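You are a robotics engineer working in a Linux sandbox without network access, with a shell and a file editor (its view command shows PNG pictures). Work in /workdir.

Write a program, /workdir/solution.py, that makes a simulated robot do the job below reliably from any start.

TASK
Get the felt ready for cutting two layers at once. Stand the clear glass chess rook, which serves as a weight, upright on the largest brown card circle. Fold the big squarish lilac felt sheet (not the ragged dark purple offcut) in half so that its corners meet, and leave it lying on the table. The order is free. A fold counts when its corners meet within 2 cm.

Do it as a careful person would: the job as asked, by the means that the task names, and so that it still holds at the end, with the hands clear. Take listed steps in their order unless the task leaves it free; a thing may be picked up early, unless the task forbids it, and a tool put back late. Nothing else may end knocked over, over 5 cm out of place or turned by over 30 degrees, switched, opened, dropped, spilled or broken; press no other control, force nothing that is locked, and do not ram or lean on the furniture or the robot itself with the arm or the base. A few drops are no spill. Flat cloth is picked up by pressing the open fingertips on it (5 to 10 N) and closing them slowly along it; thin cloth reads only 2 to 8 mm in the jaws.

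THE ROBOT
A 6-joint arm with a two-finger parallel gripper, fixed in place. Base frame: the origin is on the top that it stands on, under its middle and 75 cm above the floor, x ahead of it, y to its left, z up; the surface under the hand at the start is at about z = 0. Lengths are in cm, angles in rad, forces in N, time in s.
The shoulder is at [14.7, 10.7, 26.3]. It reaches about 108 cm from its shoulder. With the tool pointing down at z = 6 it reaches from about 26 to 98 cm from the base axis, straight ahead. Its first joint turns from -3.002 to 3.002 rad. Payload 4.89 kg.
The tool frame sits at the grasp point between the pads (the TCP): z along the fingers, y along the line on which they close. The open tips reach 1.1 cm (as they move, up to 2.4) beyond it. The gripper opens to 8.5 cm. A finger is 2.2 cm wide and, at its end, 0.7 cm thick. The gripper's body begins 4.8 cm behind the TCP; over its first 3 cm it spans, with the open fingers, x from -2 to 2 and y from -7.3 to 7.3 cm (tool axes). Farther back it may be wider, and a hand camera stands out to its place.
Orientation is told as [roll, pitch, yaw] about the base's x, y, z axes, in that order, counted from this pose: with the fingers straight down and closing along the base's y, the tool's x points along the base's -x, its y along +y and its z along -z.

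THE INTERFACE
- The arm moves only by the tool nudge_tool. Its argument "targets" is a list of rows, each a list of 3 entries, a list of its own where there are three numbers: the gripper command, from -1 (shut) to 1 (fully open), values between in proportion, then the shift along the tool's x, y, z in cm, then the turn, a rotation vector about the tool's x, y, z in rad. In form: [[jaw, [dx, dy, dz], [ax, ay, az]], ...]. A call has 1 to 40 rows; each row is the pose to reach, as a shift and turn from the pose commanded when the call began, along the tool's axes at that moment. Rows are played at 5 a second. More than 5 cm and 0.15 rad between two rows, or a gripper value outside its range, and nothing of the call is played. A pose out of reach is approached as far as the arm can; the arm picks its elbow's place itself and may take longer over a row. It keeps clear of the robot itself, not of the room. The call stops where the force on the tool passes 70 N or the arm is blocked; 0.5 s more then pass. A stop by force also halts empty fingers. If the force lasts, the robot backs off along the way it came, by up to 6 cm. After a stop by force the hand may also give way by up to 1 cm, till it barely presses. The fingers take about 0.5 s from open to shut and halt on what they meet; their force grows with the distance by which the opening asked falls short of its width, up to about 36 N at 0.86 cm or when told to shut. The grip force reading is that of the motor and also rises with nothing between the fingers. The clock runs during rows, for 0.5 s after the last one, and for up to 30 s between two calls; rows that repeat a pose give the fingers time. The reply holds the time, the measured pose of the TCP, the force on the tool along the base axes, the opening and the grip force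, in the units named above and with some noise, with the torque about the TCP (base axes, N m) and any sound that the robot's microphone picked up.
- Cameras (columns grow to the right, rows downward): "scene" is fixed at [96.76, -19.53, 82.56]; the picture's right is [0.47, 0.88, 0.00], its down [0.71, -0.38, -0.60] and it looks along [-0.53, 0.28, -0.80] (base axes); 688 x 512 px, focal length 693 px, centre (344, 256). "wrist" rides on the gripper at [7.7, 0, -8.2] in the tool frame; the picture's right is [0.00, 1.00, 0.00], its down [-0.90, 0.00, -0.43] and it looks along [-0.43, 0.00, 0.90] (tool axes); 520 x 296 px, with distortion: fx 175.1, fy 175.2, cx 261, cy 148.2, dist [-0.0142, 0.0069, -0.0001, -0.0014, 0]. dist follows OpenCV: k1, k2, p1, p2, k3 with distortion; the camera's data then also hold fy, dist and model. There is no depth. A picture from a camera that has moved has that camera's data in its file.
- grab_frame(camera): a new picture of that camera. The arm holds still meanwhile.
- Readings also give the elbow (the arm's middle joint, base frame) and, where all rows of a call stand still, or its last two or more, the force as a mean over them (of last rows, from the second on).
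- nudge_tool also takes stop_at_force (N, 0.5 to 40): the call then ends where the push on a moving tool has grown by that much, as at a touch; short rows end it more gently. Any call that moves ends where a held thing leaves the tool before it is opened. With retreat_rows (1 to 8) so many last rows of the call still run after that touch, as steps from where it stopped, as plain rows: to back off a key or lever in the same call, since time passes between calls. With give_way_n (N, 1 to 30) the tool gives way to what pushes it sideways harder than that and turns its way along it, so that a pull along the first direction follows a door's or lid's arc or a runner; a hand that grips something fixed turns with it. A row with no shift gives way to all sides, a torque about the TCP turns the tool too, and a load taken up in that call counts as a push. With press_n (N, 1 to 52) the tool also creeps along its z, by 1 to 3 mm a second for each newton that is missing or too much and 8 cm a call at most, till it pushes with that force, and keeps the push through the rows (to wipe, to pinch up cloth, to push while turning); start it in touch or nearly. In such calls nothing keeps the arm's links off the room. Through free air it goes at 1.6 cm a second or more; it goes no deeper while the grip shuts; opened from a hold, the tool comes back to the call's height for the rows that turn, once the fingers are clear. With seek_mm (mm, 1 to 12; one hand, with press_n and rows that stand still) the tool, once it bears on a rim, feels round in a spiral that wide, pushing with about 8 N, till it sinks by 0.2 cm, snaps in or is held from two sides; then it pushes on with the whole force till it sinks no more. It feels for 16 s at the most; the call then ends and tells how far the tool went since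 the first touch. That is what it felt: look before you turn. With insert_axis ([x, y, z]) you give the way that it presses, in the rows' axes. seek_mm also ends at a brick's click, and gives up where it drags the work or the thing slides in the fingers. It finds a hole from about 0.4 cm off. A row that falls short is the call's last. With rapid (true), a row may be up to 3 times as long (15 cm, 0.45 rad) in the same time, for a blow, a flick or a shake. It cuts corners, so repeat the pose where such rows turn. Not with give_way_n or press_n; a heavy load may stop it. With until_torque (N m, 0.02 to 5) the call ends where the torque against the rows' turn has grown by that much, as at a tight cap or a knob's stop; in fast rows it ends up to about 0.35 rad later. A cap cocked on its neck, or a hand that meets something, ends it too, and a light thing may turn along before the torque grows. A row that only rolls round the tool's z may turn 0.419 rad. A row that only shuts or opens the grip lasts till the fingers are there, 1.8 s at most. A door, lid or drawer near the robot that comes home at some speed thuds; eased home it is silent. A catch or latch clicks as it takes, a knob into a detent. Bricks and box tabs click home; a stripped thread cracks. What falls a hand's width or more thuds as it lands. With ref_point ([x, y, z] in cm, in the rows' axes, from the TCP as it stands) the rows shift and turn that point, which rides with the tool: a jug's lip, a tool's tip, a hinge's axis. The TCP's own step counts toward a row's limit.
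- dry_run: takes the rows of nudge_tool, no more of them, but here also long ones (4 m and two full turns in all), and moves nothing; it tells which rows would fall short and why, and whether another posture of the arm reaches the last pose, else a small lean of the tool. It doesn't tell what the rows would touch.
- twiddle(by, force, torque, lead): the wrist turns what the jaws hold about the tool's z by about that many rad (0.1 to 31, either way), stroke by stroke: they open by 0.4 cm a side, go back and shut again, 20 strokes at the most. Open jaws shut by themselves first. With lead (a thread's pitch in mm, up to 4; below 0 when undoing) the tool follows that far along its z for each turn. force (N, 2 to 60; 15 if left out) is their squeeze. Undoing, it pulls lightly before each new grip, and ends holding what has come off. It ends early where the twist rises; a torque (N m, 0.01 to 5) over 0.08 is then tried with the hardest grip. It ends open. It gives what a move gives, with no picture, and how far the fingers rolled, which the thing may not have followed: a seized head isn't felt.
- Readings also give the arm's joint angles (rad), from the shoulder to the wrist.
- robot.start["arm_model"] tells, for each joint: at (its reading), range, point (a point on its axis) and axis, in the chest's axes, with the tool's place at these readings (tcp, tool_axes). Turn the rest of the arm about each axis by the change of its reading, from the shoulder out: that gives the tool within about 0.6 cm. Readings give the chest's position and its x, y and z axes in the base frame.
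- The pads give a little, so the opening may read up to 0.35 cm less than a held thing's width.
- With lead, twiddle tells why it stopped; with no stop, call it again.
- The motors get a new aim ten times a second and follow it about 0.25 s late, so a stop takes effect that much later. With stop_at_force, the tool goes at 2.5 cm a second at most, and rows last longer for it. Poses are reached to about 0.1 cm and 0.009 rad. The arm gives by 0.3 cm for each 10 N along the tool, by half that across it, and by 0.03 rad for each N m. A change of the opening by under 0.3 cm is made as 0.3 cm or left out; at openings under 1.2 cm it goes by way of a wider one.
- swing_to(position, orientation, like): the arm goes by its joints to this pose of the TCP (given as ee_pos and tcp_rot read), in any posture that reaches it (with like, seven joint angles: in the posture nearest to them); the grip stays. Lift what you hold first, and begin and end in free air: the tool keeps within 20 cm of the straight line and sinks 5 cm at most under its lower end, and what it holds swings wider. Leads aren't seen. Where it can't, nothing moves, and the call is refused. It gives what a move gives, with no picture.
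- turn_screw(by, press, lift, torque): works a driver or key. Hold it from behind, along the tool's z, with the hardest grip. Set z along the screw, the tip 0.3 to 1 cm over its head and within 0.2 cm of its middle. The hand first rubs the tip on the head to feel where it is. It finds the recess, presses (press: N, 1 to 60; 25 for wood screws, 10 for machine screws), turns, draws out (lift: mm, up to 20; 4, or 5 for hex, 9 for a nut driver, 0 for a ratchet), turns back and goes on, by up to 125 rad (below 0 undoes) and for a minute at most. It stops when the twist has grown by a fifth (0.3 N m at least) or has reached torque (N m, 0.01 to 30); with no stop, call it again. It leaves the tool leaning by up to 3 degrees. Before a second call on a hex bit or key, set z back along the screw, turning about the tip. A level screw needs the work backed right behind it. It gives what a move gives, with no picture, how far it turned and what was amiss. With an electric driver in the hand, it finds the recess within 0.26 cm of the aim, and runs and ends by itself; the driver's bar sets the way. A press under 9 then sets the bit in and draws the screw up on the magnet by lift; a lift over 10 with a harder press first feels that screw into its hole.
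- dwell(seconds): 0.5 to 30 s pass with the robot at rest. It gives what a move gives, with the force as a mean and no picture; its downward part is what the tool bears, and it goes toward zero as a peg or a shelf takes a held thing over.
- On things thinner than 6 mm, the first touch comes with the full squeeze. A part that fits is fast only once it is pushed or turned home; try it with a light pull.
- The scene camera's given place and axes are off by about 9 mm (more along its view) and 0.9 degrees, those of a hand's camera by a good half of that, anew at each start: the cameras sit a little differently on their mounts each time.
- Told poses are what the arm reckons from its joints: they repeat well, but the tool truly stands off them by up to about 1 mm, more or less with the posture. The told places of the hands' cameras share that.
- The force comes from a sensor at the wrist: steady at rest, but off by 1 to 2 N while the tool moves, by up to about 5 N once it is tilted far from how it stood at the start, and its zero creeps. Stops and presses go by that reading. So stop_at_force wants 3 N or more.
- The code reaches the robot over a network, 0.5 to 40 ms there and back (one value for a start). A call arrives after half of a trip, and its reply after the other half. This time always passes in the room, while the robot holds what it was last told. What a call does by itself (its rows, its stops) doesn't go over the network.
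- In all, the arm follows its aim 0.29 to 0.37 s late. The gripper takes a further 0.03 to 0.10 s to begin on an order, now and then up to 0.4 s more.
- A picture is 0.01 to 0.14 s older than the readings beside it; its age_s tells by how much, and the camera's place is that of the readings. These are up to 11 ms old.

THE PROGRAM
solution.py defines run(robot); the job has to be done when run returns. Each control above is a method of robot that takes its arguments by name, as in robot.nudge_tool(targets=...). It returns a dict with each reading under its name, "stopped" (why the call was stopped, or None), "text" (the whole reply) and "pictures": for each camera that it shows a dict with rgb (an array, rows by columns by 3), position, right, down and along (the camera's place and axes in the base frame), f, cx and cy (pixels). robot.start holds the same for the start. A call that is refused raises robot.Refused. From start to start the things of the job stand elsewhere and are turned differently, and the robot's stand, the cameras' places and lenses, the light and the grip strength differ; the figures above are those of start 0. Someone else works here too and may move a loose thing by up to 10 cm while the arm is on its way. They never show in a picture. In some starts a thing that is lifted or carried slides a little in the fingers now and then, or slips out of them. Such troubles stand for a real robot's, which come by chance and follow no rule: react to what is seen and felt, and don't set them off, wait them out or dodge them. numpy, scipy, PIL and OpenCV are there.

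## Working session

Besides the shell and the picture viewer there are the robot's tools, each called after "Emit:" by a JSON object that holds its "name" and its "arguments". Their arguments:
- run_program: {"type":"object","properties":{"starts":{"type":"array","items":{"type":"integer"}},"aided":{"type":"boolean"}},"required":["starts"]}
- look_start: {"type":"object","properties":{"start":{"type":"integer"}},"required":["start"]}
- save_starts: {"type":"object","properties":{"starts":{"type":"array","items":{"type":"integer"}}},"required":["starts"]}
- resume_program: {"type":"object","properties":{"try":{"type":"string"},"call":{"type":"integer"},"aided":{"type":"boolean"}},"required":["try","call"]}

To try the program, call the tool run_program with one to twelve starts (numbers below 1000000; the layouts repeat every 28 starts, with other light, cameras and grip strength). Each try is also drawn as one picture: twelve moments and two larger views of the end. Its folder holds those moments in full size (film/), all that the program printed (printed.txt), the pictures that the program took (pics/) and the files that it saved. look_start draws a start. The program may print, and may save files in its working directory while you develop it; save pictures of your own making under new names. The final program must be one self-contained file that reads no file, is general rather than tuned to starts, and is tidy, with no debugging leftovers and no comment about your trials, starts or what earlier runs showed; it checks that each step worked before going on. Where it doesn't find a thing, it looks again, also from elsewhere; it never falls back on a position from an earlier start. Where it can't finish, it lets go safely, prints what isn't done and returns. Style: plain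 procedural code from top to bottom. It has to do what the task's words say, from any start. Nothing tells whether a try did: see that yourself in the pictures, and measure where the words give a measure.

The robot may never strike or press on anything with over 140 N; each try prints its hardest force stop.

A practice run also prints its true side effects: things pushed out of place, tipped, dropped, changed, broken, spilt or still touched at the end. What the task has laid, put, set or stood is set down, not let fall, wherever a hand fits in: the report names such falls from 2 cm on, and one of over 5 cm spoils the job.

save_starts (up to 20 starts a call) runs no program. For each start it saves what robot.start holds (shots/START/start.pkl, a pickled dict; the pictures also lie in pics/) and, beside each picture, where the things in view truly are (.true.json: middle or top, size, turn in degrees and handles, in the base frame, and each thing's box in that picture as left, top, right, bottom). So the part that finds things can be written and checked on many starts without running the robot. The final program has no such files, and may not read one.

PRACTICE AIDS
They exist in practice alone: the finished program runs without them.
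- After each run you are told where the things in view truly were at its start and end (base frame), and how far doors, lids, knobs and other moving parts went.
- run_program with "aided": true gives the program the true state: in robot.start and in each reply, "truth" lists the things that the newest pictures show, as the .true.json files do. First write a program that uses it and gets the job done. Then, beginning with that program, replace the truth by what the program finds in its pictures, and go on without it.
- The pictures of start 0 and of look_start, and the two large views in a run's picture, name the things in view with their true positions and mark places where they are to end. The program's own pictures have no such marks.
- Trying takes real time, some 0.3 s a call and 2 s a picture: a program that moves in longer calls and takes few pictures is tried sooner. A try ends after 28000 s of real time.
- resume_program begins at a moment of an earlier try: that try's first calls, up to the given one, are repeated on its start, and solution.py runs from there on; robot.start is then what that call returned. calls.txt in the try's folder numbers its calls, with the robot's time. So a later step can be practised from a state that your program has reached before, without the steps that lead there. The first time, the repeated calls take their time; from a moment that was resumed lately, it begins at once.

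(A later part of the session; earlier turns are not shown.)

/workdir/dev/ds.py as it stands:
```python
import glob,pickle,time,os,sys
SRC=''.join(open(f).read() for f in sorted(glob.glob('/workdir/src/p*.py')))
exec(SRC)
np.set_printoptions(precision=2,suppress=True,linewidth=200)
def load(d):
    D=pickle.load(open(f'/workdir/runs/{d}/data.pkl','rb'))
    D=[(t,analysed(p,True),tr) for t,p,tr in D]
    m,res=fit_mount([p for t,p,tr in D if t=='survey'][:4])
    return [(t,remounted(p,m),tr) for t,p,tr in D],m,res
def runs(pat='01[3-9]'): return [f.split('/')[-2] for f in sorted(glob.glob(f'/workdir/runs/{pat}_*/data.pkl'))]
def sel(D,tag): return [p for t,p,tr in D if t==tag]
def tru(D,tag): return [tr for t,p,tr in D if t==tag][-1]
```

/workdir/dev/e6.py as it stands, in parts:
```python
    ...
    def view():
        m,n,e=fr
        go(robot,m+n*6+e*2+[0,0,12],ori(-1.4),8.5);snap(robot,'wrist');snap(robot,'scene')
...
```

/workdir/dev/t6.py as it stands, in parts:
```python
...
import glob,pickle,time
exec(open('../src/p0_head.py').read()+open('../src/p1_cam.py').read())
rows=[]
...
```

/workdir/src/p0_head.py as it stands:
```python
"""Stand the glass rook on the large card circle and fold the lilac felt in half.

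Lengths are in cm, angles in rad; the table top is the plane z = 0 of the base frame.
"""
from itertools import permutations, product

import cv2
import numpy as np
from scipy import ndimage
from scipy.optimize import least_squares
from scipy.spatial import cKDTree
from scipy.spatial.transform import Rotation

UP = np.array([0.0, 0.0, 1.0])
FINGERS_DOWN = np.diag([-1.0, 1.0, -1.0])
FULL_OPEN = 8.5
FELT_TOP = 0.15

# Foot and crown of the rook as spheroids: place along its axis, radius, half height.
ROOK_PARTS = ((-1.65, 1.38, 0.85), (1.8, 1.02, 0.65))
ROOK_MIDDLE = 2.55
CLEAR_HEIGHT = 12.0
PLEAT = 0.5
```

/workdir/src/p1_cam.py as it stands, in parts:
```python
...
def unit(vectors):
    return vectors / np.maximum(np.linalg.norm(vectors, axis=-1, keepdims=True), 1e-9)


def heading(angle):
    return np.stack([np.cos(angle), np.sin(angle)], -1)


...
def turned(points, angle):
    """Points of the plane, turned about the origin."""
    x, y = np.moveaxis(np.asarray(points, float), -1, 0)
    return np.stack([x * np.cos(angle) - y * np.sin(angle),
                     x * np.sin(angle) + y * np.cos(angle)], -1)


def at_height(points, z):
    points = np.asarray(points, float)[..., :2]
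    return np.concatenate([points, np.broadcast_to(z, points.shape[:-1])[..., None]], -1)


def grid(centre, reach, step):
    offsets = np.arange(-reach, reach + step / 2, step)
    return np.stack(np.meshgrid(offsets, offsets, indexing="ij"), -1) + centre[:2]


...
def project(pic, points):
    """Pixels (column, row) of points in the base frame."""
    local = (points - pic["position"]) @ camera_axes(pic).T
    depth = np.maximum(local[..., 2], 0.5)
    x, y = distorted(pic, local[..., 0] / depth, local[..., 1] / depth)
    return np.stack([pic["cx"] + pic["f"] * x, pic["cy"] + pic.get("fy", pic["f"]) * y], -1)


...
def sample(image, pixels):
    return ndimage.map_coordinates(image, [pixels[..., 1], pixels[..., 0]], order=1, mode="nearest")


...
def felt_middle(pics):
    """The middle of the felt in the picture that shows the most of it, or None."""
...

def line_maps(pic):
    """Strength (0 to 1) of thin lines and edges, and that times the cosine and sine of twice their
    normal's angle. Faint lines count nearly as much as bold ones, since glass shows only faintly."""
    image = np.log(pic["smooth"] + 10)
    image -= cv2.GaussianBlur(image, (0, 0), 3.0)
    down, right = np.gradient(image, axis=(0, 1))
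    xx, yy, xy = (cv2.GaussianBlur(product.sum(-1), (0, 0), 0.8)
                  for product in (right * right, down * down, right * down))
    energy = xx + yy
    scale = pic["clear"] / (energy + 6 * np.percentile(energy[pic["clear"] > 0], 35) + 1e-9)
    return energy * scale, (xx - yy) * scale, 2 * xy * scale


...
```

Emit:
{"name": "run_program", "arguments": {"starts": [11,12,13,14,15,16,17,18], "aided": true}}

```text
start 11: the program ran to its end; ended at 91 s after 58 calls; force stops 0; side effects: glass rook tipped; picture: runs/014_start11/film.png
truly, at the start (base frame, cm): glass chess rook middle [75.3, -2.8, 2.6], turned 33.0 degrees; large card circle middle [40.0, 0.0, 0.0], its own corners [[34.3, -5.7, 0.0], [45.7, -5.7, 0.0], [45.7, 5.7, 0.0], [34.3, 5.7, 0.0]], 100% lying open; lilac felt sheet middle [67.0, 1.2, 0.1], its own corners [[55.9, -8.2, 0.1], [77.5, -10.6, 0.2], [80.3, 10.2, 0.1], [53.8, 9.8, 0.1]], 100% lying open; craft table top [41.0, -30.8, 0.0], turned 0.0 degrees; thread spool middle [55.5, -20.7, 2.4], turned 0.0 degrees; thread spool middle [60.5, -20.7, 2.4], turned 0.0 degrees; pencil pot middle [46.5, -16.0, 4.5], turned 0.0 degrees; thread spool middle [57.7, -16.3, 2.4], turned 0.0 degrees; thread spool middle [65.5, -20.7, 2.4], turned 0.0 degrees; thread spool middle [62.7, -16.3, 2.4], turned 0.0 degrees; wooden spool tray middle [61.0, -18.5, 1.1], turned 2.0 degrees; wooden stuffing stick middle [54.7, -41.5, 0.9], turned -18.0 degrees; button middle [71.3, -28.3, 0.9], turned 30.0 degrees; button middle [71.3, -30.7, 0.9], turned 60.0 degrees; button dish middle [72.0, -29.5, 1.2], turned 0.0 degrees; brass pattern weight middle [38.1, -29.0, 0.5], turned 14.0 degrees
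truly, at the end (base frame, cm): glass chess rook middle [65.4, 4.3, 1.4], turned 34.0 degrees; large card circle middle [40.0, 0.0, 0.0], its own corners [[34.3, -5.7, 0.0], [45.7, -5.7, 0.0], [45.7, 5.7, 0.0], [34.3, 5.7, 0.0]], 100% lying open; lilac felt sheet middle [67.0, 1.3, 0.1], its own corners [[55.9, -8.2, 0.1], [77.5, -10.5, 0.2], [80.3, 10.3, 0.1], [53.8, 9.9, 0.1]], 100% lying open; craft table top [41.0, -30.8, 0.0], turned 0.0 degrees; thread spool middle [62.7, -16.3, 2.4], turned 0.0 degrees; thread spool middle [57.7, -16.3, 2.4], turned 0.0 degrees; wooden spool tray middle [61.0, -18.5, 1.1], turned 2.0 degrees; thread spool middle [65.5, -20.7, 2.4], turned 0.0 degrees; thread spool middle [60.5, -20.7, 2.4], turned 0.0 degrees; button tin lid middle [78.5, -18.0, 3.6], turned 0.0 degrees; button tin middle [78.5, -18.0, 1.9], turned 0.0 degrees; thread spool middle [55.5, -20.7, 2.4], turned 0.0 degrees; pencil pot middle [46.5, -16.0, 4.5], turned 0.0 degrees; button middle [71.3, -28.3, 0.9], turned 30.0 degrees; button dish middle [72.0, -29.5, 1.2], turned 0.0 degrees; button middle [73.4, -29.5, 0.9], turned 0.0 degrees
{'name': 'glass chess rook', 'centre': [65.4, 4.3, 1.4], 'size': [2.9, 2.8, 4.9], 'yaw': 34.0, 'tilt': 96, 'foot_top_z': [-0.9, 3.6]}

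start 12: the program ran to its end; ended at 89 s after 58 calls; force stops 0; side effects: glass rook tipped; picture: runs/014_start12/film.png
truly, at the start (base frame, cm): glass chess rook middle [62.8, -1.3, 2.6], turned 142.0 degrees; large card circle middle [40.0, 0.0, 0.0], its own corners [[34.3, -5.7, 0.0], [45.7, -5.7, 0.0], [45.7, 5.7, 0.0], [34.3, 5.7, 0.0]], 100% lying open; lilac felt sheet middle [67.2, 1.2, 0.1], its own corners [[56.1, -8.2, 0.1], [77.6, -10.6, 0.2], [80.4, 10.2, 0.1], [53.9, 9.8, 0.1]], 100% lying open
truly, at the end (base frame, cm): glass chess rook middle [57.6, 1.0, 1.4], turned 34.0 degrees; large card circle middle [40.0, 0.0, 0.0], its own corners [[34.3, -5.7, 0.0], [45.7, -5.7, 0.0], [45.7, 5.7, 0.0], [34.3, 5.7, 0.0]], 100% lying open; lilac felt sheet middle [67.1, 1.2, 0.1], its own corners [[56.0, -8.2, 0.1], [77.6, -10.6, 0.2], [80.4, 10.2, 0.1], [53.9, 9.8, 0.1]], 100% lying open; thread spool middle [57.7, -16.3, 2.4], turned 0.0 degrees; thread spool middle [62.7, -16.3, 2.4], turned 0.0 degrees; pencil pot middle [46.5, -16.0, 4.5], turned 0.0 degrees; wooden spool tray middle [61.0, -18.5, 1.1], turned 2.0 degrees; thread spool middle [55.5, -20.7, 2.4], turned 0.0 degrees; thread spool middle [60.5, -20.7, 2.4], turned 0.0 degrees; thread spool middle [65.5, -20.7, 2.4], turned 0.0 degrees; button tin lid middle [78.5, -18.0, 3.6], turned 0.0 degrees; button tin middle [78.5, -18.0, 1.9], turned 0.0 degrees; button middle [71.3, -28.3, 0.9], turned 30.0 degrees; button dish middle [72.0, -29.5, 1.2], turned 0.0 degrees; button middle [73.4, -29.5, 0.9], turned 0.0 degrees; button middle [71.3, -30.7, 0.9], turned 60.0 degrees
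{'name': 'glass chess rook', 'centre': [57.6, 1.0, 1.4], 'size': [2.9, 2.8, 4.9], 'yaw': 34.0, 'tilt': 96, 'foot_top_z': [-0.9, 3.6]}

start 13: the program ran to its end; ended at 89 s after 58 calls; force stops 0; side effects: glass rook tipped; picture: runs/014_start13/film.png
truly, at the start (base frame, cm): glass chess rook middle [71.4, 8.2, 2.6], turned 51.0 degrees; large card circle middle [40.0, 0.0, 0.0], its own corners [[34.3, -5.7, 0.0], [45.7, -5.7, 0.0], [45.7, 5.7, 0.0], [34.3, 5.7, 0.0]], 100% lying open; lilac felt sheet middle [67.0, 1.0, 0.1], its own corners [[56.0, -8.5, 0.1], [77.6, -10.7, 0.2], [80.1, 10.2, 0.1], [53.6, 9.5, 0.1]], 100% lying open; craft table top [41.0, -30.8, 0.0], turned 0.0 degrees; pencil pot middle [46.5, -16.0, 4.5], turned 0.0 degrees; thread spool middle [55.5, -20.7, 2.4], turned 0.0 degrees; framed magnet board middle [32.0, -24.5, 6.4], turned 0.0 degrees; brass pattern weight middle [38.1, -29.0, 0.5], turned 14.0 degrees; thread spool middle [60.5, -20.7, 2.4], turned 0.0 degrees; thread spool middle [57.7, -16.3, 2.4], turned 0.0 degrees; wooden stuffing stick middle [54.7, -41.5, 0.9], turned -18.0 degrees; wooden spool tray middle [61.0, -18.5, 1.1], turned 2.0 degrees; thread spool middle [62.7, -16.3, 2.4], turned 0.0 degrees; thread spool middle [65.5, -20.7, 2.4], turned 0.0 degrees; small card circle middle [51.1, -45.4, 0.3], its own corners [[49.7, -46.8, 0.3], [52.5, -46.8, 0.3], [52.5, -44.1, 0.3], [49.7, -44.1, 0.3]], 100% lying open; medium card circle middle [45.7, -49.5, 0.3], its own corners [[43.5, -51.7, 0.3], [47.8, -51.7, 0.3], [47.8, -47.3, 0.3], [43.5, -47.3, 0.3]], 100% lying open
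truly, at the end (base frame, cm): glass chess rook middle [57.1, 2.2, 1.4], turned 24.0 degrees; large card circle middle [40.0, 0.0, 0.0], its own corners [[34.3, -5.7, 0.0], [45.7, -5.7, 0.0], [45.7, 5.7, 0.0], [34.3, 5.7, 0.0]], 100% lying open; lilac felt sheet middle [66.9, 1.0, 0.1], its own corners [[55.9, -8.5, 0.1], [77.5, -10.7, 0.2], [80.1, 10.2, 0.1], [53.6, 9.5, 0.1]], 100% lying open; craft table top [41.0, -30.8, 0.0], turned 0.0 degrees; thread spool middle [57.7, -16.3, 2.4], turned 0.0 degrees; thread spool middle [62.7, -16.3, 2.4], turned 0.0 degrees; pencil pot middle [46.5, -16.0, 4.5], turned 0.0 degrees; wooden spool tray middle [61.0, -18.5, 1.1], turned 2.0 degrees; thread spool middle [55.5, -20.7, 2.4], turned 0.0 degrees; thread spool middle [60.5, -20.7, 2.4], turned 0.0 degrees; thread spool middle [65.5, -20.7, 2.4], turned 0.0 degrees; button tin lid middle [78.5, -18.0, 3.6], turned 0.0 degrees; button tin middle [78.5, -18.0, 1.9], turned 0.0 degrees; button middle [71.3, -28.3, 0.9], turned 30.0 degrees; button dish middle [72.0, -29.5, 1.2], turned 0.0 degrees; framed magnet board middle [32.0, -24.5, 6.4], turned 0.0 degrees
{'name': 'glass chess rook', 'centre': [57.1, 2.2, 1.4], 'size': [2.9, 2.8, 4.9], 'yaw': 24.0, 'tilt': 96, 'foot_top_z': [-0.8, 3.5]}

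start 14: the program ran to its end; ended at 94 s after 58 calls; force stops 0; side effects: glass rook tipped; picture: runs/014_start14/film.png
truly, at the start (base frame, cm): glass chess rook middle [51.8, 9.5, 2.6], turned -129.0 degrees; large card circle middle [35.0, 0.0, 0.0], its own corners [[29.3, -5.7, 0.0], [40.7, -5.7, 0.0], [40.7, 5.7, 0.0], [29.3, 5.7, 0.0]], 100% lying open; lilac felt sheet middle [62.0, 1.0, 0.1], its own corners [[51.0, -8.5, 0.1], [72.7, -10.7, 0.2], [75.2, 10.2, 0.1], [48.7, 9.4, 0.1]], 100% lying open; craft table top [36.0, -30.8, 0.0], turned 0.0 degrees
truly, at the end (base frame, cm): glass chess rook middle [56.0, -1.0, 1.4], turned -78.0 degrees; large card circle middle [35.0, 0.0, 0.0], its own corners [[29.3, -5.7, 0.0], [40.7, -5.7, 0.0], [40.7, 5.7, 0.0], [29.3, 5.7, 0.0]], 100% lying open; lilac felt sheet middle [61.9, 1.0, 0.1], its own corners [[51.0, -8.5, 0.1], [72.6, -10.7, 0.2], [75.1, 10.2, 0.1], [48.6, 9.4, 0.1]], 100% lying open; craft table top [36.0, -30.8, 0.0], turned 0.0 degrees; thread spool middle [52.7, -16.3, 2.4], turned 0.0 degrees; thread spool middle [57.7, -16.3, 2.4], turned 0.0 degrees; wooden spool tray middle [56.0, -18.5, 1.1], turned 2.0 degrees; thread spool middle [55.5, -20.7, 2.4], turned 0.0 degrees; thread spool middle [50.5, -20.7, 2.4], turned 0.0 degrees; thread spool middle [60.5, -20.7, 2.4], turned 0.0 degrees; button tin lid middle [73.5, -18.0, 3.6], turned 0.0 degrees; button tin middle [73.5, -18.0, 1.9], turned 0.0 degrees; button middle [66.3, -28.3, 0.9], turned 30.0 degrees; button dish middle [67.0, -29.5, 1.2], turned 0.0 degrees; brass pattern weight middle [33.1, -29.0, 0.5], turned 14.0 degrees; wooden stuffing stick middle [49.7, -41.5, 0.9], turned -18.0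 degrees
truly, parts that move: presser foot slides from 0 (shut) to 9 (open) mm: 0 at the start, 0 to 0 on the way, 0 at the end
{'name': 'glass chess rook', 'centre': [56.0, -1.0, 1.4], 'size': [2.9, 2.8, 4.9], 'yaw': -78.0, 'tilt': 96, 'foot_top_z': [-0.9, 3.7]}

start 15: the program ran to its end; ended at 89 s after 58 calls; force stops 0; side effects: glass rook tipped; picture: runs/014_start15/film.png
truly, at the start (base frame, cm): glass chess rook middle [70.3, -7.7, 2.6], turned 89.0 degrees; large card circle middle [40.0, 0.0, 0.0], its own corners [[34.3, -5.7, 0.0], [45.7, -5.7, 0.0], [45.7, 5.7, 0.0], [34.3, 5.7, 0.0]], 100% lying open; lilac felt sheet middle [66.9, 1.2, 0.1], its own corners [[56.2, -8.6, 0.1], [77.8, -10.3, 0.2], [79.9, 10.6, 0.1], [53.4, 9.3, 0.1]], 100% lying open; craft table top [41.0, -30.8, 0.0], turned 0.0 degrees; framed magnet board middle [32.0, -24.5, 6.4], turned 0.0 degrees; brass pattern weight middle [38.1, -29.0, 0.5], turned 14.0 degrees; dome magnet middle [28.8, -26.1, 4.1], turned 0.0 degrees; wooden stuffing stick middle [54.7, -41.5, 0.9], turned -18.0 degrees; small card circle middle [51.1, -45.4, 0.3], its own corners [[49.7, -46.8, 0.3], [52.5, -46.8, 0.3], [52.5, -44.1, 0.3], [49.7, -44.1, 0.3]], 100% lying open; bead-head pin middle [19.8, -32.0, 5.2], turned 0.0 degrees; medium card circle middle [45.7, -49.5, 0.3], its own corners [[43.5, -51.7, 0.3], [47.8, -51.7, 0.3], [47.8, -47.3, 0.3], [43.5, -47.3, 0.3]], 100% lying open; pencil pot middle [46.5, -16.0, 4.5], turned 0.0 degrees; crystal magnet middle [26.1, -26.2, 2.8], turned 0.0 degrees; bead-head pin middle [19.4, -32.2, 4.5], turned 0.0 degrees; short pencil middle [35.5, -50.5, 0.7], turned 12.0 degrees; drawing compass middle [25.1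, -39.9, 0.7], turned 0.0 degrees
truly, at the end (base frame, cm): glass chess rook middle [48.4, 0.2, 1.3], turned 47.0 degrees; large card circle middle [40.0, 0.0, 0.0], its own corners [[34.3, -5.7, 0.0], [45.7, -5.7, 0.0], [45.7, 5.7, 0.0], [34.3, 5.7, 0.0]], 100% lying open; lilac felt sheet middle [66.9, 1.2, 0.1], its own corners [[56.2, -8.6, 0.1], [77.8, -10.3, 0.2], [79.9, 10.6, 0.1], [53.4, 9.3, 0.1]], 100% lying open; craft table top [41.0, -30.8, 0.0], turned 0.0 degrees; pencil pot middle [46.5, -16.0, 4.5], turned 0.0 degrees; thread spool middle [57.7, -16.3, 2.4], turned 0.0 degrees; thread spool middle [55.5, -20.7, 2.4], turned 0.0 degrees; thread spool middle [62.7, -16.3, 2.4], turned 0.0 degrees; wooden spool tray middle [61.0, -18.5, 1.1], turned 2.0 degrees; thread spool middle [60.5, -20.7, 2.4], turned 0.0 degrees; thread spool middle [65.5, -20.7, 2.4], turned 0.0 degrees; framed magnet board middle [32.0, -24.5, 6.4], turned 0.0 degrees; brass pattern weight middle [38.1, -29.0, 0.5], turned 14.0 degrees; dome magnet middle [28.8, -26.1, 4.1], turned 0.0 degrees; crystal magnet middle [26.1, -26.2, 2.8], turned 0.0 degrees; bead-head pin middle [24.4, -28.3, 3.7], turned 0.0 degrees
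truly, parts that move: presser foot slides from 0 (shut) to 9 (open) mm: 0 at the start, 0 to 0 on the way, 0 at the end
{'name': 'glass chess rook', 'centre': [48.4, 0.2, 1.3], 'size': [2.9, 2.8, 4.9], 'yaw': 47.0, 'tilt': 96, 'foot_top_z': [-0.4, 3.0]}

start 16: the program ran to its end; ended at 86 s after 58 calls; force stops 0; side effects: glass rook tipped; picture: runs/014_start16/film.png
truly, at the start (base frame, cm): glass chess rook middle [73.0, -3.9, 2.6], turned 68.0 degrees; large card circle middle [40.0, 0.0, 0.0], its own corners [[34.3, -5.7, 0.0], [45.7, -5.7, 0.0], [45.7, 5.7, 0.0], [34.3, 5.7, 0.0]], 100% lying open; lilac felt sheet middle [67.0, 0.9, 0.1], its own corners [[56.1, -8.7, 0.1], [77.7, -10.7, 0.2], [80.2, 10.1, 0.1], [53.7, 9.3, 0.1]], 100% lying open; craft table top [41.0, -30.8, 0.0], turned 0.0 degrees
truly, at the end (base frame, cm): glass chess rook middle [59.0, -0.5, 1.4], turned 102.0 degrees; large card circle middle [40.0, 0.0, 0.0], its own corners [[34.3, -5.7, 0.0], [45.7, -5.7, 0.0], [45.7, 5.7, 0.0], [34.3, 5.7, 0.0]], 100% lying open; lilac felt sheet middle [67.0, 0.9, 0.1], its own corners [[56.1, -8.7, 0.1], [77.7, -10.7, 0.2], [80.2, 10.2, 0.1], [53.7, 9.3, 0.1]], 100% lying open; craft table top [41.0, -30.8, 0.0], turned 0.0 degrees; thread spool middle [57.7, -16.3, 2.4], turned 0.0 degrees; thread spool middle [62.7, -16.3, 2.4], turned 0.0 degrees; wooden spool tray middle [61.0, -18.5, 1.1], turned 2.0 degrees; pencil pot middle [46.5, -16.0, 4.5], turned 0.0 degrees; thread spool middle [60.5, -20.7, 2.4], turned 0.0 degrees; thread spool middle [55.5, -20.7, 2.4], turned 0.0 degrees; thread spool middle [65.5, -20.7, 2.4], turned 0.0 degrees; button tin lid middle [78.5, -18.0, 3.6], turned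 0.0 degrees; button tin middle [78.5, -18.0, 1.9], turned 0.0 degrees; button dish middle [72.0, -29.5, 1.2], turned 0.0 degrees; brass pattern weight middle [38.1, -29.0, 0.5], turned 14.0 degrees; framed magnet board middle [32.0, -24.5, 6.4], turned 0.0 degrees
{'name': 'glass chess rook', 'centre': [59.0, -0.5, 1.4], 'size': [2.9, 2.8, 4.9], 'yaw': 102.0, 'tilt': 96, 'foot_top_z': [-0.8, 3.5]}

start 17: the program ran to its end; ended at 91 s after 58 calls; force stops 0; side effects: glass rook tipped; picture: runs/014_start17/film.png
truly, at the start (base frame, cm): glass chess rook middle [74.1, 4.4, 2.6], turned -112.0 degrees; large card circle middle [35.0, 0.0, 0.0], its own corners [[29.3, -5.7, 0.0], [40.7, -5.7, 0.0], [40.7, 5.7, 0.0], [29.3, 5.7, 0.0]], 100% lying open; lilac felt sheet middle [61.8, 1.0, 0.1], its own corners [[51.0, -8.7, 0.1], [72.6, -10.6, 0.2], [74.9, 10.2, 0.1], [48.4, 9.2, 0.1]], 100% lying open; craft table top [36.0, -30.8, 0.0], turned 0.0 degrees
truly, at the end (base frame, cm): glass chess rook middle [48.0, 0.8, 1.3], turned -59.0 degrees; large card circle middle [35.0, 0.0, 0.0], its own corners [[29.3, -5.7, 0.0], [40.7, -5.7, 0.0], [40.7, 5.7, 0.0], [29.3, 5.7, 0.0]], 100% lying open; lilac felt sheet middle [61.8, 1.0, 0.1], its own corners [[51.0, -8.7, 0.1], [72.6, -10.6, 0.2], [74.9, 10.2, 0.1], [48.4, 9.3, 0.1]], 100% lying open; craft table top [36.0, -30.8, 0.0], turned 0.0 degrees; pencil pot middle [41.5, -16.0, 4.5], turned 0.0 degrees; thread spool middle [52.7, -16.3, 2.4], turned 0.0 degrees; thread spool middle [57.7, -16.3, 2.4], turned 0.0 degrees; thread spool middle [50.5, -20.7, 2.4], turned 0.0 degrees; wooden spool tray middle [56.0, -18.5, 1.1], turned 2.0 degrees; thread spool middle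 [55.5, -20.7, 2.4], turned 0.0 degrees; thread spool middle [60.5, -20.7, 2.4], turned 0.0 degrees; framed magnet board middle [27.0, -24.5, 6.4], turned 0.0 degrees; button tin lid middle [73.5, -18.0, 3.6], turned 0.0 degrees; button tin middle [73.5, -18.0, 1.9], turned 0.0 degrees; button middle [66.3, -28.3, 0.9], turned 30.0 degrees; button dish middle [67.0, -29.5, 1.2], turned 0.0 degrees
{'name': 'glass chess rook', 'centre': [48.0, 0.8, 1.3], 'size': [2.9, 2.8, 4.9], 'yaw': -59.0, 'tilt': 94, 'foot_top_z': [-0.5, 3.2]}

start 18: the program ran to its end; ended at 89 s after 58 calls; force stops 0; side effects: glass rook tipped; picture: runs/014_start18/film.png
truly, at the start (base frame, cm): glass chess rook middle [65.7, 6.6, 2.6], turned 8.0 degrees; large card circle middle [35.0, 5.0, 0.0], its own corners [[29.3, -0.7, 0.0], [40.7, -0.7, 0.0], [40.7, 10.7, 0.0], [29.3, 10.7, 0.0]], 100% lying open; lilac felt sheet middle [62.0, 6.0, 0.1], its own corners [[51.0, -3.5, 0.1], [72.6, -5.7, 0.2], [75.2, 15.2, 0.1], [48.7, 14.5, 0.1]], 100% lying open; craft table top [36.0, -25.8, 0.0], turned 0.0 degrees; pencil pot middle [41.5, -11.0, 4.5], turned 0.0 degrees; thread spool middle [52.7, -11.3, 2.4], turned 0.0 degrees; thread spool middle [50.5, -15.7, 2.4], turned 0.0 degrees; thread spool middle [57.7, -11.3, 2.4], turned 0.0 degrees; thread spool middle [55.5, -15.7, 2.4], turned 0.0 degrees; wooden spool tray middle [56.0, -13.5, 1.1], turned 2.0 degrees; thread spool middle [60.5, -15.7, 2.4], turned 0.0 degrees; framed magnet board middle [27.0, -19.5, 6.4], turned 0.0 degrees; brass pattern weight middle [33.1, -24.0, 0.5], turned 14.0 degrees; button tin lid middle [73.5, -13.0, 3.6], turned 0.0 degrees; button middle [66.3, -23.3, 0.9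], turned 30.0 degrees; button tin middle [73.5, -13.0, 1.9], turned 0.0 degrees
truly, at the end (base frame, cm): glass chess rook middle [55.5, 4.2, 1.4], turned 63.0 degrees; large card circle middle [35.0, 5.0, 0.0], its own corners [[29.3, -0.7, 0.0], [40.7, -0.7, 0.0], [40.7, 10.7, 0.0], [29.3, 10.7, 0.0]], 100% lying open; lilac felt sheet middle [62.0, 6.0, 0.1], its own corners [[51.0, -3.5, 0.1], [72.6, -5.7, 0.2], [75.2, 15.2, 0.1], [48.7, 14.5, 0.1]], 100% lying open; thread spool middle [52.7, -11.3, 2.4], turned 0.0 degrees; thread spool middle [57.7, -11.3, 2.4], turned 0.0 degrees; wooden spool tray middle [56.0, -13.5, 1.1], turned 2.0 degrees; thread spool middle [55.5, -15.7, 2.4], turned 0.0 degrees; thread spool middle [50.5, -15.7, 2.4], turned 0.0 degrees; thread spool middle [60.5, -15.7, 2.4], turned 0.0 degrees; button tin lid middle [73.5, -13.0, 3.6], turned 0.0 degrees; button tin middle [73.5, -13.0, 1.9], turned 0.0 degrees; button middle [66.3, -23.3, 0.9], turned 30.0 degrees; button dish middle [67.0, -24.5, 1.2], turned 0.0 degrees; button middle [68.4, -24.5, 0.9], turned 0.0 degrees; button middle [66.3, -25.7, 0.9], turned 60.0 degrees; framed magnet board middle [27.0, -19.5, 6.4], turned 0.0 degrees
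truly, parts that move: presser foot slides from 0 (shut) to 9 (open) mm: 0 at the start, 0 to 0 on the way, 0 at the end
{'name': 'glass chess rook', 'centre': [55.5, 4.2, 1.4], 'size': [2.9, 2.8, 4.9], 'yaw': 63.0, 'tilt': 96, 'foot_top_z': [-0.6, 3.4]}
```

```bash
cd /workdir; python3 - <<'E'
s=open('src/p1_cam.py').read()
a=s.index('def line_maps')
s=s[:a]+'''def with_lines(pic):
    """The picture with maps of its thin lines and edges: their strength (0 to 1), and that times
    the cosine and sine of twice their normal's angle. Faint lines count nearly as much as bold
    ones, since glass shows only faintly. "bare" marks the colours of felt, card and table."""
    image = np.log(pic["smooth"] + 10)
    image -= cv2.GaussianBlur(image, (0, 0), 3.0)
    down, right = np.gradient(image, axis=(0, 1))
    xx, yy, xy = (cv2.GaussianBlur(values.sum(-1), (0, 0), 0.8)
                  for values in (right * right, down * down, right * down))
    energy = xx + yy
    scale = pic["clear"] / (energy + 6 * np.percentile(energy[pic["clear"] > 0], 35) + 1e-9)
    bare = (pic["purple"] > 0.25) & (pic["cool"] < 0.3) | (pic["cool"] < -0.3) | (pic["clear"] == 0)
    return dict(pic, busy=energy * scale, cos2=(xx - yy) * scale, sin2=2 * xy * scale,
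                bare=bare.astype(np.float32))


def rook_match(pic, middles, axis):
    """How well a rook with this axis at each of these places explains the lines of the picture,
    and how much of it would be in view. Its surroundings should be plain and show through it."""
    ring = heading(np.linspace(0, 2 * np.pi, 20, endpoint=False))
    scores, seen = [], []
    for offset, radius, half in ROOK_PARTS:
        centres = (middles + axis * offset)[:, None]
        sight = unit(centres - pic["position"])
        side = unit(np.cross(sight, pic["down"]))
        outward = side * ring[:, :1] + np.cross(sight, side) * ring[:, 1:]
        spoke = radius ** 2 * outward + (half ** 2 - radius ** 2) * (outward @ axis)[..., None] * axis
        rim = centres + spoke / np.sqrt(np.sum(spoke * outward, -1, keepdims=True))
        on, beside = project(pic, rim), project(pic, rim + 0.8 * outward)
        x, y = np.moveaxis(unit(beside - on), -1, 0)
        aligned = sample(pic["cos2"], on) * (x * x - y * y) + sample(pic["sin2"], on) * 2 * x * y
        covered = 2 - sample(pic["bare"], beside) - sample(pic["bare"], 2 * on - beside)
        scores.append(np.mean(aligned - 0.4 * sample(pic["busy"], beside) - 0.3 * covered, 1))
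        seen.append(sample(pic["clear"], on).mean(1))
    return (np.mean(scores, 0) + np.min(scores, 0)) / 2, np.mean(seen, 0)


def rook_matches(pics, near, reach, axes):
    """The best few matches (score, middle, axis) for the rook within reach of a place, best first."""
    pics = [with_lines(pic) for pic in pics]

    def scored(places, axis):
        middles = at_height(places.reshape(-1, 2), ROOK_MIDDLE if axis[2] > 0.5 else LYING_MIDDLE)
        score, seen = np.sum([rook_match(pic, middles, axis) for pic in pics], 0)
        return [(value, middle, axis)
                for value, middle in zip(score / np.maximum(seen, 0.7 * len(pics)), middles)]

    places = grid(near, reach, 0.3).reshape(-1, 2)
    promise = sum(sample(cv2.GaussianBlur(pic["busy"], (0, 0), 5).clip(0, 0.3)
                         - cv2.GaussianBlur(0.5 * pic["busy"] - pic["bare"], (0, 0), 14),
                         project(pic, at_height(places, 2.0))) for pic in pics)
    places = places[np.argsort(-promise)[:2500]]
    rough = [match for axis in axes for match in scored(places, axis)]
    found = []
    while rough and len(found) < 3:
        _, middle, axis = max(rough, key=itemgetter(0))
        found.append(max(scored(grid(middle, 0.3, 0.05), axis), key=itemgetter(0)))
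        rough = [match for match in rough if np.abs(match[1] - middle).max() > 3.0]
    return sorted(found, key=itemgetter(0), reverse=True)


def lying_axes(count):
    """Axes, from foot to crown, of a rook that lies on its side."""
    return list(at_height(heading(np.linspace(0, 2 * np.pi, count, endpoint=False)), -0.1))
'''
open('src/p1_cam.py','w').write(s)
h=open('src/p0_head.py').read().replace('product\n','product\nfrom operator import itemgetter\n')+'LYING_MIDDLE = 1.35\n'
open('src/p0_head.py','w').write(h)
E
cd dev; cat > t8.py <<'E'
from ds import *
from multiprocessing import Pool
def one(d):
    D,m,res=load(d); out=[d[4:]]
    mid=felt_middle(sel(D,'survey')[:1])
    for tag in sys.argv[1].split(','):
        P=sel(D,tag)
        if not P: continue
        T=np.array(tru(D,tag)['glass chess rook']['centre']); t0=time.time()
        if tag.startswith('survey'): F=rook_matches(P,mid+[-5,0],27,[UP] if tag!='survey3' else lying_axes(16))
        else: F=rook_matches(P,T,5,[UP] if tag!='near3' else lying_axes(32))
        good=[f for f in F if np.linalg.norm((f[1]-T)[:2])<1]; bad=[f for f in F if np.linalg.norm((f[1]-T)[:2])>=1]
        o='%s %s/%.2f'%(tag[0]+tag[-1],'%.2f(e%.1f)'%(good[0][0],np.linalg.norm((good[0][1]-T)[:2])) if good else 'MISS',bad[0][0])
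        if tag[:4] in('near','plac'): o+=' alt %.2f'%rook_matches(P,T,5,[UP] if tag=='near3' else lying_axes(32))[0][0]
        out.append(o)
    return ' | '.join(out)
with Pool(2) as p: print('\n'.join(p.map(one,runs('01[34]'))))
E
export OMP_NUM_THREADS=1; time python3 t8.py survey,survey2,survey3,near,near2,near3,grip,grip0,grip1,placed
```

```text
start0 | sy 0.10(e0.3)/-0.03 | nr 0.08(e0.5)/-0.03 alt 0.02 | gp 0.33(e0.2)/0.05 | pd 0.13(e0.5)/0.03 alt 0.03
start1 | sy MISS/-0.01 | nr 0.20(e0.2)/0.02 alt 0.03 | gp 0.31(e0.4)/0.15 | pd 0.25(e0.3)/0.03 alt 0.07
start10 | sy MISS/-0.01 | nr 0.13(e0.2)/-0.01 alt 0.02 | gp 0.35(e0.3)/0.05 | pd 0.14(e0.1)/0.01 alt 0.06
start2 | sy MISS/-0.02 | nr 0.20(e0.1)/0.01 alt 0.10 | gp 0.31(e0.3)/0.07 | pd 0.22(e0.0)/0.02 alt 0.06
start7 | sy MISS/-0.02 | nr 0.07(e0.1)/0.00 alt 0.03 | gp 0.31(e0.1)/0.17 | pd 0.16(e0.4)/0.06 alt 0.07
start9 | sy MISS/-0.02 | nr 0.09(e0.2)/-0.01 alt 0.06 | gp 0.23(e0.2)/0.12 | pd 0.05(e0.2)/0.01 alt 0.03
start11 | sy MISS/-0.01 | s2 MISS/-0.01 | s3 0.05(e0.2)/0.01 | nr 0.21(e0.3)/-0.01 alt 0.06 | n2 0.10(e0.2)/-0.01 alt 0.03 | n3 0.08(e0.2)/0.02 alt 0.02 | g0 0.28(e0.3)/0.08 | g1 0.13(e0.2)/0.07
start12 | sy MISS/-0.04 | s2 MISS/0.00 | s3 MISS/-0.00 | nr 0.18(e0.4)/-0.02 alt 0.02 | n2 0.09(e0.1)/-0.01 alt 0.01 | n3 0.05(e0.2)/-0.02 alt -0.02 | g0 0.31(e0.4)/0.03 | g1 0.16(e0.2)/0.09
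start13 | sy MISS/0.01 | s2 MISS/-0.01 | s3 MISS/0.03 | nr 0.25(e0.2)/-0.02 alt 0.07 | n2 0.10(e0.2)/-0.00 alt 0.03 | n3 0.02(e0.1)/0.04 alt -0.03 | g0 0.35(e0.1)/0.07 | g1 0.17(e0.1)/0.09
start14 | sy MISS/-0.01 | s2 MISS/-0.02 | s3 MISS/-0.00 | nr 0.13(e0.5)/-0.01 alt 0.02 | n2 0.10(e0.3)/-0.01 alt 0.03 | n3 0.08(e0.3)/0.06 alt 0.01 | g0 0.24(e0.5)/0.08 | g1 0.24(e0.4)/0.07
start15 | sy MISS/-0.02 | s2 MISS/-0.03 | s3 MISS/-0.02 | nr 0.14(e0.4)/-0.04 alt 0.00 | n2 0.22(e0.2)/-0.01 alt 0.04 | n3 0.10(e0.3)/0.01 alt 0.00 | g0 0.19(e0.4)/0.08 | g1 0.29(e0.2)/0.08
start16 | sy MISS/-0.03 | s2 MISS/0.00 | s3 MISS/-0.00 | nr 0.24(e0.5)/-0.01 alt 0.05 | n2 0.17(e0.4)/-0.00 alt 0.07 | n3 MISS/0.01 alt -0.05 | g0 0.43(e0.4)/0.07 | g1 0.30(e0.4)/0.09
start17 | sy MISS/-0.01 | s2 MISS/0.00 | s3 MISS/-0.00 | nr 0.04(e0.6)/0.00 alt 0.01 | n2 0.14(e0.2)/-0.00 alt 0.02 | n3 MISS/0.05 alt -0.00 | g0 0.22(e0.6)/0.08 | g1 0.18(e0.3)/0.08
start18 | sy MISS/-0.03 | s2 MISS/-0.01 | s3 MISS/-0.00 | nr 0.27(e0.2)/-0.05 alt 0.01 | n2 0.25(e0.2)/-0.03 alt 0.04 | n3 MISS/0.03 alt -0.01 | g0 0.33(e0.2)/0.05 | g1 0.30(e0.1)/0.08
real	0m46.842s
user	1m23.711s
sys	0m1.948s
```

```bash
cd /workdir/dev; cat > sh5.py <<'E'
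from ds import *
rows=[];AX={}
for d in runs('014'):
    D,m,res=load(d); r=[]
    T=np.array(tru(D,'near3')['glass chess rook']['centre']); P=[with_lines(p) for p in sel(D,'near3')+sel(D,'survey3')]
    ax=max(lying_axes(72),key=lambda a:sum(rook_match(p,at_height(grid(T,.2,.1).reshape(-1,2),T[2]),a)[0] for p in P).max()); AX[d]=ax
    for t,p,tr in D:
        if t in('near2','survey3','near3','near'):
            c=np.array(tr['glass chess rook']['centre']); q=project(p,c); s=int(175*8/np.linalg.norm(c-p['position']))
            im=cv2.resize(cv2.getRectSubPix(p['rgb'][:,:,::-1].copy(),(s,s),tuple(q)),(150,150),interpolation=cv2.INTER_CUBIC)
            for o,col in ((-1.65,(0,0,255)),(1.8,(0,255,0))):
                cv2.circle(im,tuple(((project(p,c+o*(ax if t[-1]=='3' else UP))-q)*150/s+75).astype(int).tolist()),1,col,-1)
            r.append(im)
    rows.append(np.hstack(r))
cv2.imwrite('a.png',np.vstack(rows)); pickle.dump(AX,open('ax.pkl','wb'))
E
python3 sh5.py
```

```text
(no output)
```

View /workdir/dev/a.png

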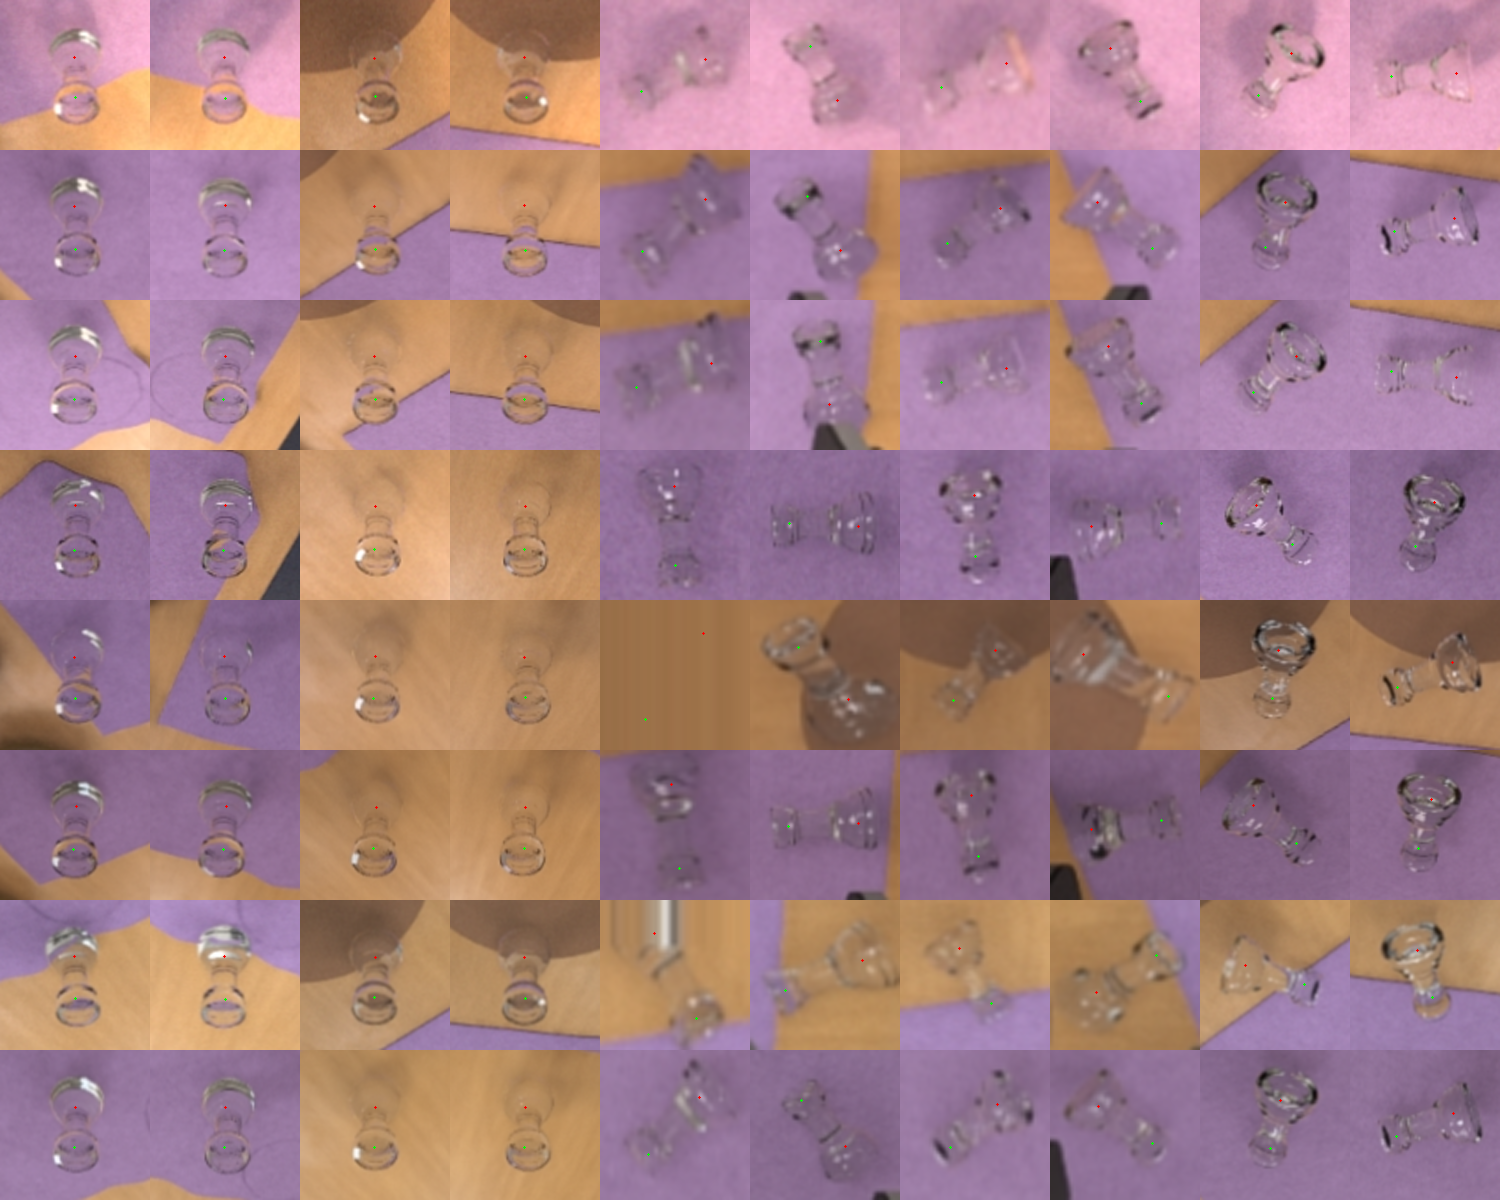

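```bash
cd /workdir/dev; cat > lr.py <<'E'
from ds import *
from multiprocessing import Pool
from scipy.optimize import minimize
from scipy.special import logsumexp
AX=pickle.load(open('ax.pkl','rb'))
FL=float(os.environ.get('FL',6)); HP=float(os.environ.get('HP',3))
PARTS=eval(os.environ.get('PARTS','((-1.65,1.38,0.85),(0.1,0.65,0.7),(1.8,1.02,0.65))')); SC=eval(os.environ.get('SC','(0.35,0.7,1.0,1.3,1.8)'))
def maps(pic):
    image = np.log(pic["smooth"] + 10); image -= cv2.GaussianBlur(image, (0, 0), HP)
    down, right = np.gradient(image, axis=(0, 1))
    xx, yy, xy = (cv2.GaussianBlur(v.sum(-1), (0, 0), 0.8) for v in (right * right, down * down, right * down))
    e=xx+yy; bare=((pic["purple"] > 0.25) & (pic["cool"] < 0.3) | (pic["cool"] < -0.3))&(pic['clear']>0)
    sc=1/(e+FL*np.percentile(e[bare],35))
    return np.stack([e*sc,(xx-yy)*sc,2*xy*sc,~bare,np.ones_like(e)],-1).astype(np.float32)*pic['clear'][...,None]
def feats(P,M,mid,axis):
    ring = heading(np.linspace(0, 2 * np.pi, 20, endpoint=False)); tot=0;seen=0
    for pic,m in zip(P,M):
        F=[];S=[]
        for offset, radius, half in PARTS:
            c=(mid+axis*offset)[:,None]; sight=unit(c-pic['position']); side=unit(np.cross(sight,pic['down']))
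            out=side*ring[:,:1]+np.cross(sight,side)*ring[:,1:]
            sp=radius**2*out+(half**2-radius**2)*(out@axis)[...,None]*axis
            rim=c+sp/np.sqrt(np.sum(sp*out,-1,keepdims=True)); on=project(pic,rim); step=project(pic,rim+radius*out)-on
            x,y=np.moveaxis(unit(step),-1,0)
            for s in SC:
                v=np.concatenate([cv2.remap(mm,(on+(s-1)*step).astype(np.float32),None,cv2.INTER_LINEAR) for mm in (m[...,:3].copy(),m[...,3:].copy())],-1)
                al=v[...,1]*(x*x-y*y)+v[...,2]*2*x*y; mv=v.mean(1)
                F.append(np.stack([mv[:,0],al.mean(1),np.hypot(mv[:,1],mv[:,2]),mv[:,3]],-1)); S.append(mv[:,4])
        tot=tot+np.stack(F,1); seen=seen+np.mean(S,0)
    return (tot/np.maximum(seen,0.7*len(P))[:,None,None]).reshape(len(mid),-1).astype(np.float32)
def one(d):
    D,m,res=load(d); out=[]; mid=felt_middle(sel(D,'survey')[:1]); rng=np.random.default_rng(0)
    for tag in 'survey,survey2,survey3,near,near2,near3,grip,grip0,grip1,placed'.split(','):
        P=sel(D,tag)
        if not P: continue
        M=[maps(p) for p in P]; T=np.array(tru(D,tag)['glass chess rook']['centre']); ly=tag[-1]=='3'
        g=np.vstack([grid(T,0.2,.1).reshape(-1,2),grid(T,5,0.25).reshape(-1,2)]+([grid(mid+[-5,0],27,0.7).reshape(-1,2)] if tag[0]=='s' else []))
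        dist=np.linalg.norm(g-T[:2],axis=1)
        out.append((d,tag,'up',feats(P,M,at_height(g,2.55),UP),dist+(9 if ly else 0)))
        if tag[0]!='g':
            Fs=[];ds=[]
            for k,a in enumerate(np.linspace(0,2*np.pi,16,endpoint=False)):
                ax=at_height(turned(AX[d][:2] if ly else [1,0.],a),-0.1); keep=(rng.random(len(g))<np.where(dist<1.5,1,0.08))
                Fs.append(feats(P,M,at_height(g[keep],1.35),ax)); ds.append(dist[keep]+(0 if ly and k==0 else 0.7 if ly and k in(1,15) else 9))
            out.append((d,tag,'ly',np.vstack(Fs),np.concatenate(ds)))
    return out
def train(S,mask=None,l2=0.002,l1=0.0,B=None):
    n=S[0][3].shape[1]; B=np.eye(n)[:,mask] if mask is not None else B if B is not None else np.eye(n)
    X=[(F[d<0.25]@B,F[d>0.5]@B,F[d>1.2]@B) for _,_,_,F,d in S]
    def f(w):
        L=l2*w[1:]@w[1:]+l1*np.sum(np.sqrt(w[1:]**2+.01));G=np.r_[0,2*l2*w[1:]+l1*w[1:]/np.sqrt(w[1:]**2+.01)]
        for Pp,Nn,Nf in X:
            def lse(A): s=A@w[1:]+w[0]*5; l=logsumexp(s); return l,np.r_[5,np.exp(s-l)@A]
            ln,gn=lse(Nf); L+=np.logaddexp(0,ln); G+=gn/(1+np.exp(-ln))
            if len(Pp):
                lp,gp=lse(Pp); lp-=np.log(len(Pp)); L+=np.logaddexp(0,-lp); G-=gp/(1+np.exp(lp))
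                ln,gn=lse(Nn); L+=np.logaddexp(0,ln-lp); G+=(gn-gp)/(1+np.exp(lp-ln))
        return L,G
    r=minimize(f,np.zeros(B.shape[1]+1),jac=True,method='L-BFGS-B',options=dict(maxiter=200)); return r.fun,r.x[0]*5,B@r.x[1:]
def report(S,b,w):
    for grp in ('survey','near','grip','placed'):
        pos=[];neg=[];err=[]
        for d,tag,_,F,dist in S:
            if not tag.startswith(grp): continue
            s=F@w+b; neg.append(s[dist>1.2].max())
            if dist.min()<1: pos.append(s[dist<1.2].max()); err.append(dist[dist<1.2][s[dist<1.2].argmax()])
        if pos: print('  ',grp,'pos low',np.sort(pos)[:3],'med %.1f'%np.median(pos),'neg high',np.sort(neg)[-3:],'err',np.sort(err)[-3:])
if __name__=='__main__':
    with Pool(2) as p: A=sum(p.map(one,runs('01[34]')),[])
    pickle.dump(A,open('/tmp/feat.pkl','wb'))
    for kind in os.environ.get('K','up,ly').split(','):
        S=[a for a in A if a[2]==kind]; L,b,w=train(S,l1=0.02); print(kind,'loss %.1f b %.1f'%(L,b)); report(S,b,w)
        if os.environ.get('V'): print(np.round(w.reshape(len(PARTS),len(SC),4).transpose(2,0,1).reshape(4,-1)).astype(int))
E
export OMP_NUM_THREADS=1; time V=1 python3 lr.py
```

```text
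up loss 10.5 b -13.2
   survey pos low [1.83 4.01 4.58] med 7.0 neg high [-4.71 -4.08 -3.99] err [0.25 0.25 0.25]
   near pos low [6.63 7.21 7.95] med 12.6 neg high [-6.31 -5.81 -5.25] err [0.25 0.25 0.28]
   grip pos low [ 9.54  9.72 11.3 ] med 16.8 neg high [-3.68 -3.46 -2.91] err [0.25 0.25 0.28]
   placed pos low [ 3.89 10.33 12.13] med 12.2 neg high [-9.45 -9.44 -8.68] err [0.2  0.22 0.22]
[[  3  -4   2   0 -12   0   3   0   0 -10   0   5  12   7 -12]
 [  0   0  16   4   0   3   4   0   7   3   1  13   6  11   0]
 [  3   0   0   0   0   1   0  -6  -4   0   0   3 -11  -2   0]
 [  0   2  10   0  -1  -6  -4  -9  -3   0   0  -2  -3  -1   0]]
ly loss 10.7 b -17.7
   survey pos low [2.36 2.51 3.16] med 4.2 neg high [-4.8  -4.63 -3.29] err [0.2  0.22 0.22]
   near pos low [5.08 5.29 5.64] med 7.3 neg high [-3.71 -3.66 -3.47] err [0.2  0.22 0.25]
[[  0   0  13   5 -19  -3   0   3   4   0   0   5  13   0 -22]
 [ -5   5   6  14   0   5   9   3   0  -3   0   1   5  11  -3]
 [ -3  -5   0  -5   0   0  -1  -2   0  -1  -3   0  -4   0   0]
 [  0  -5   0   0   0  -1  -1   0   0  -2   1   0   0  -4   0]]
real	1m53.775s
user	3m11.223s
sys	0m2.599s
```

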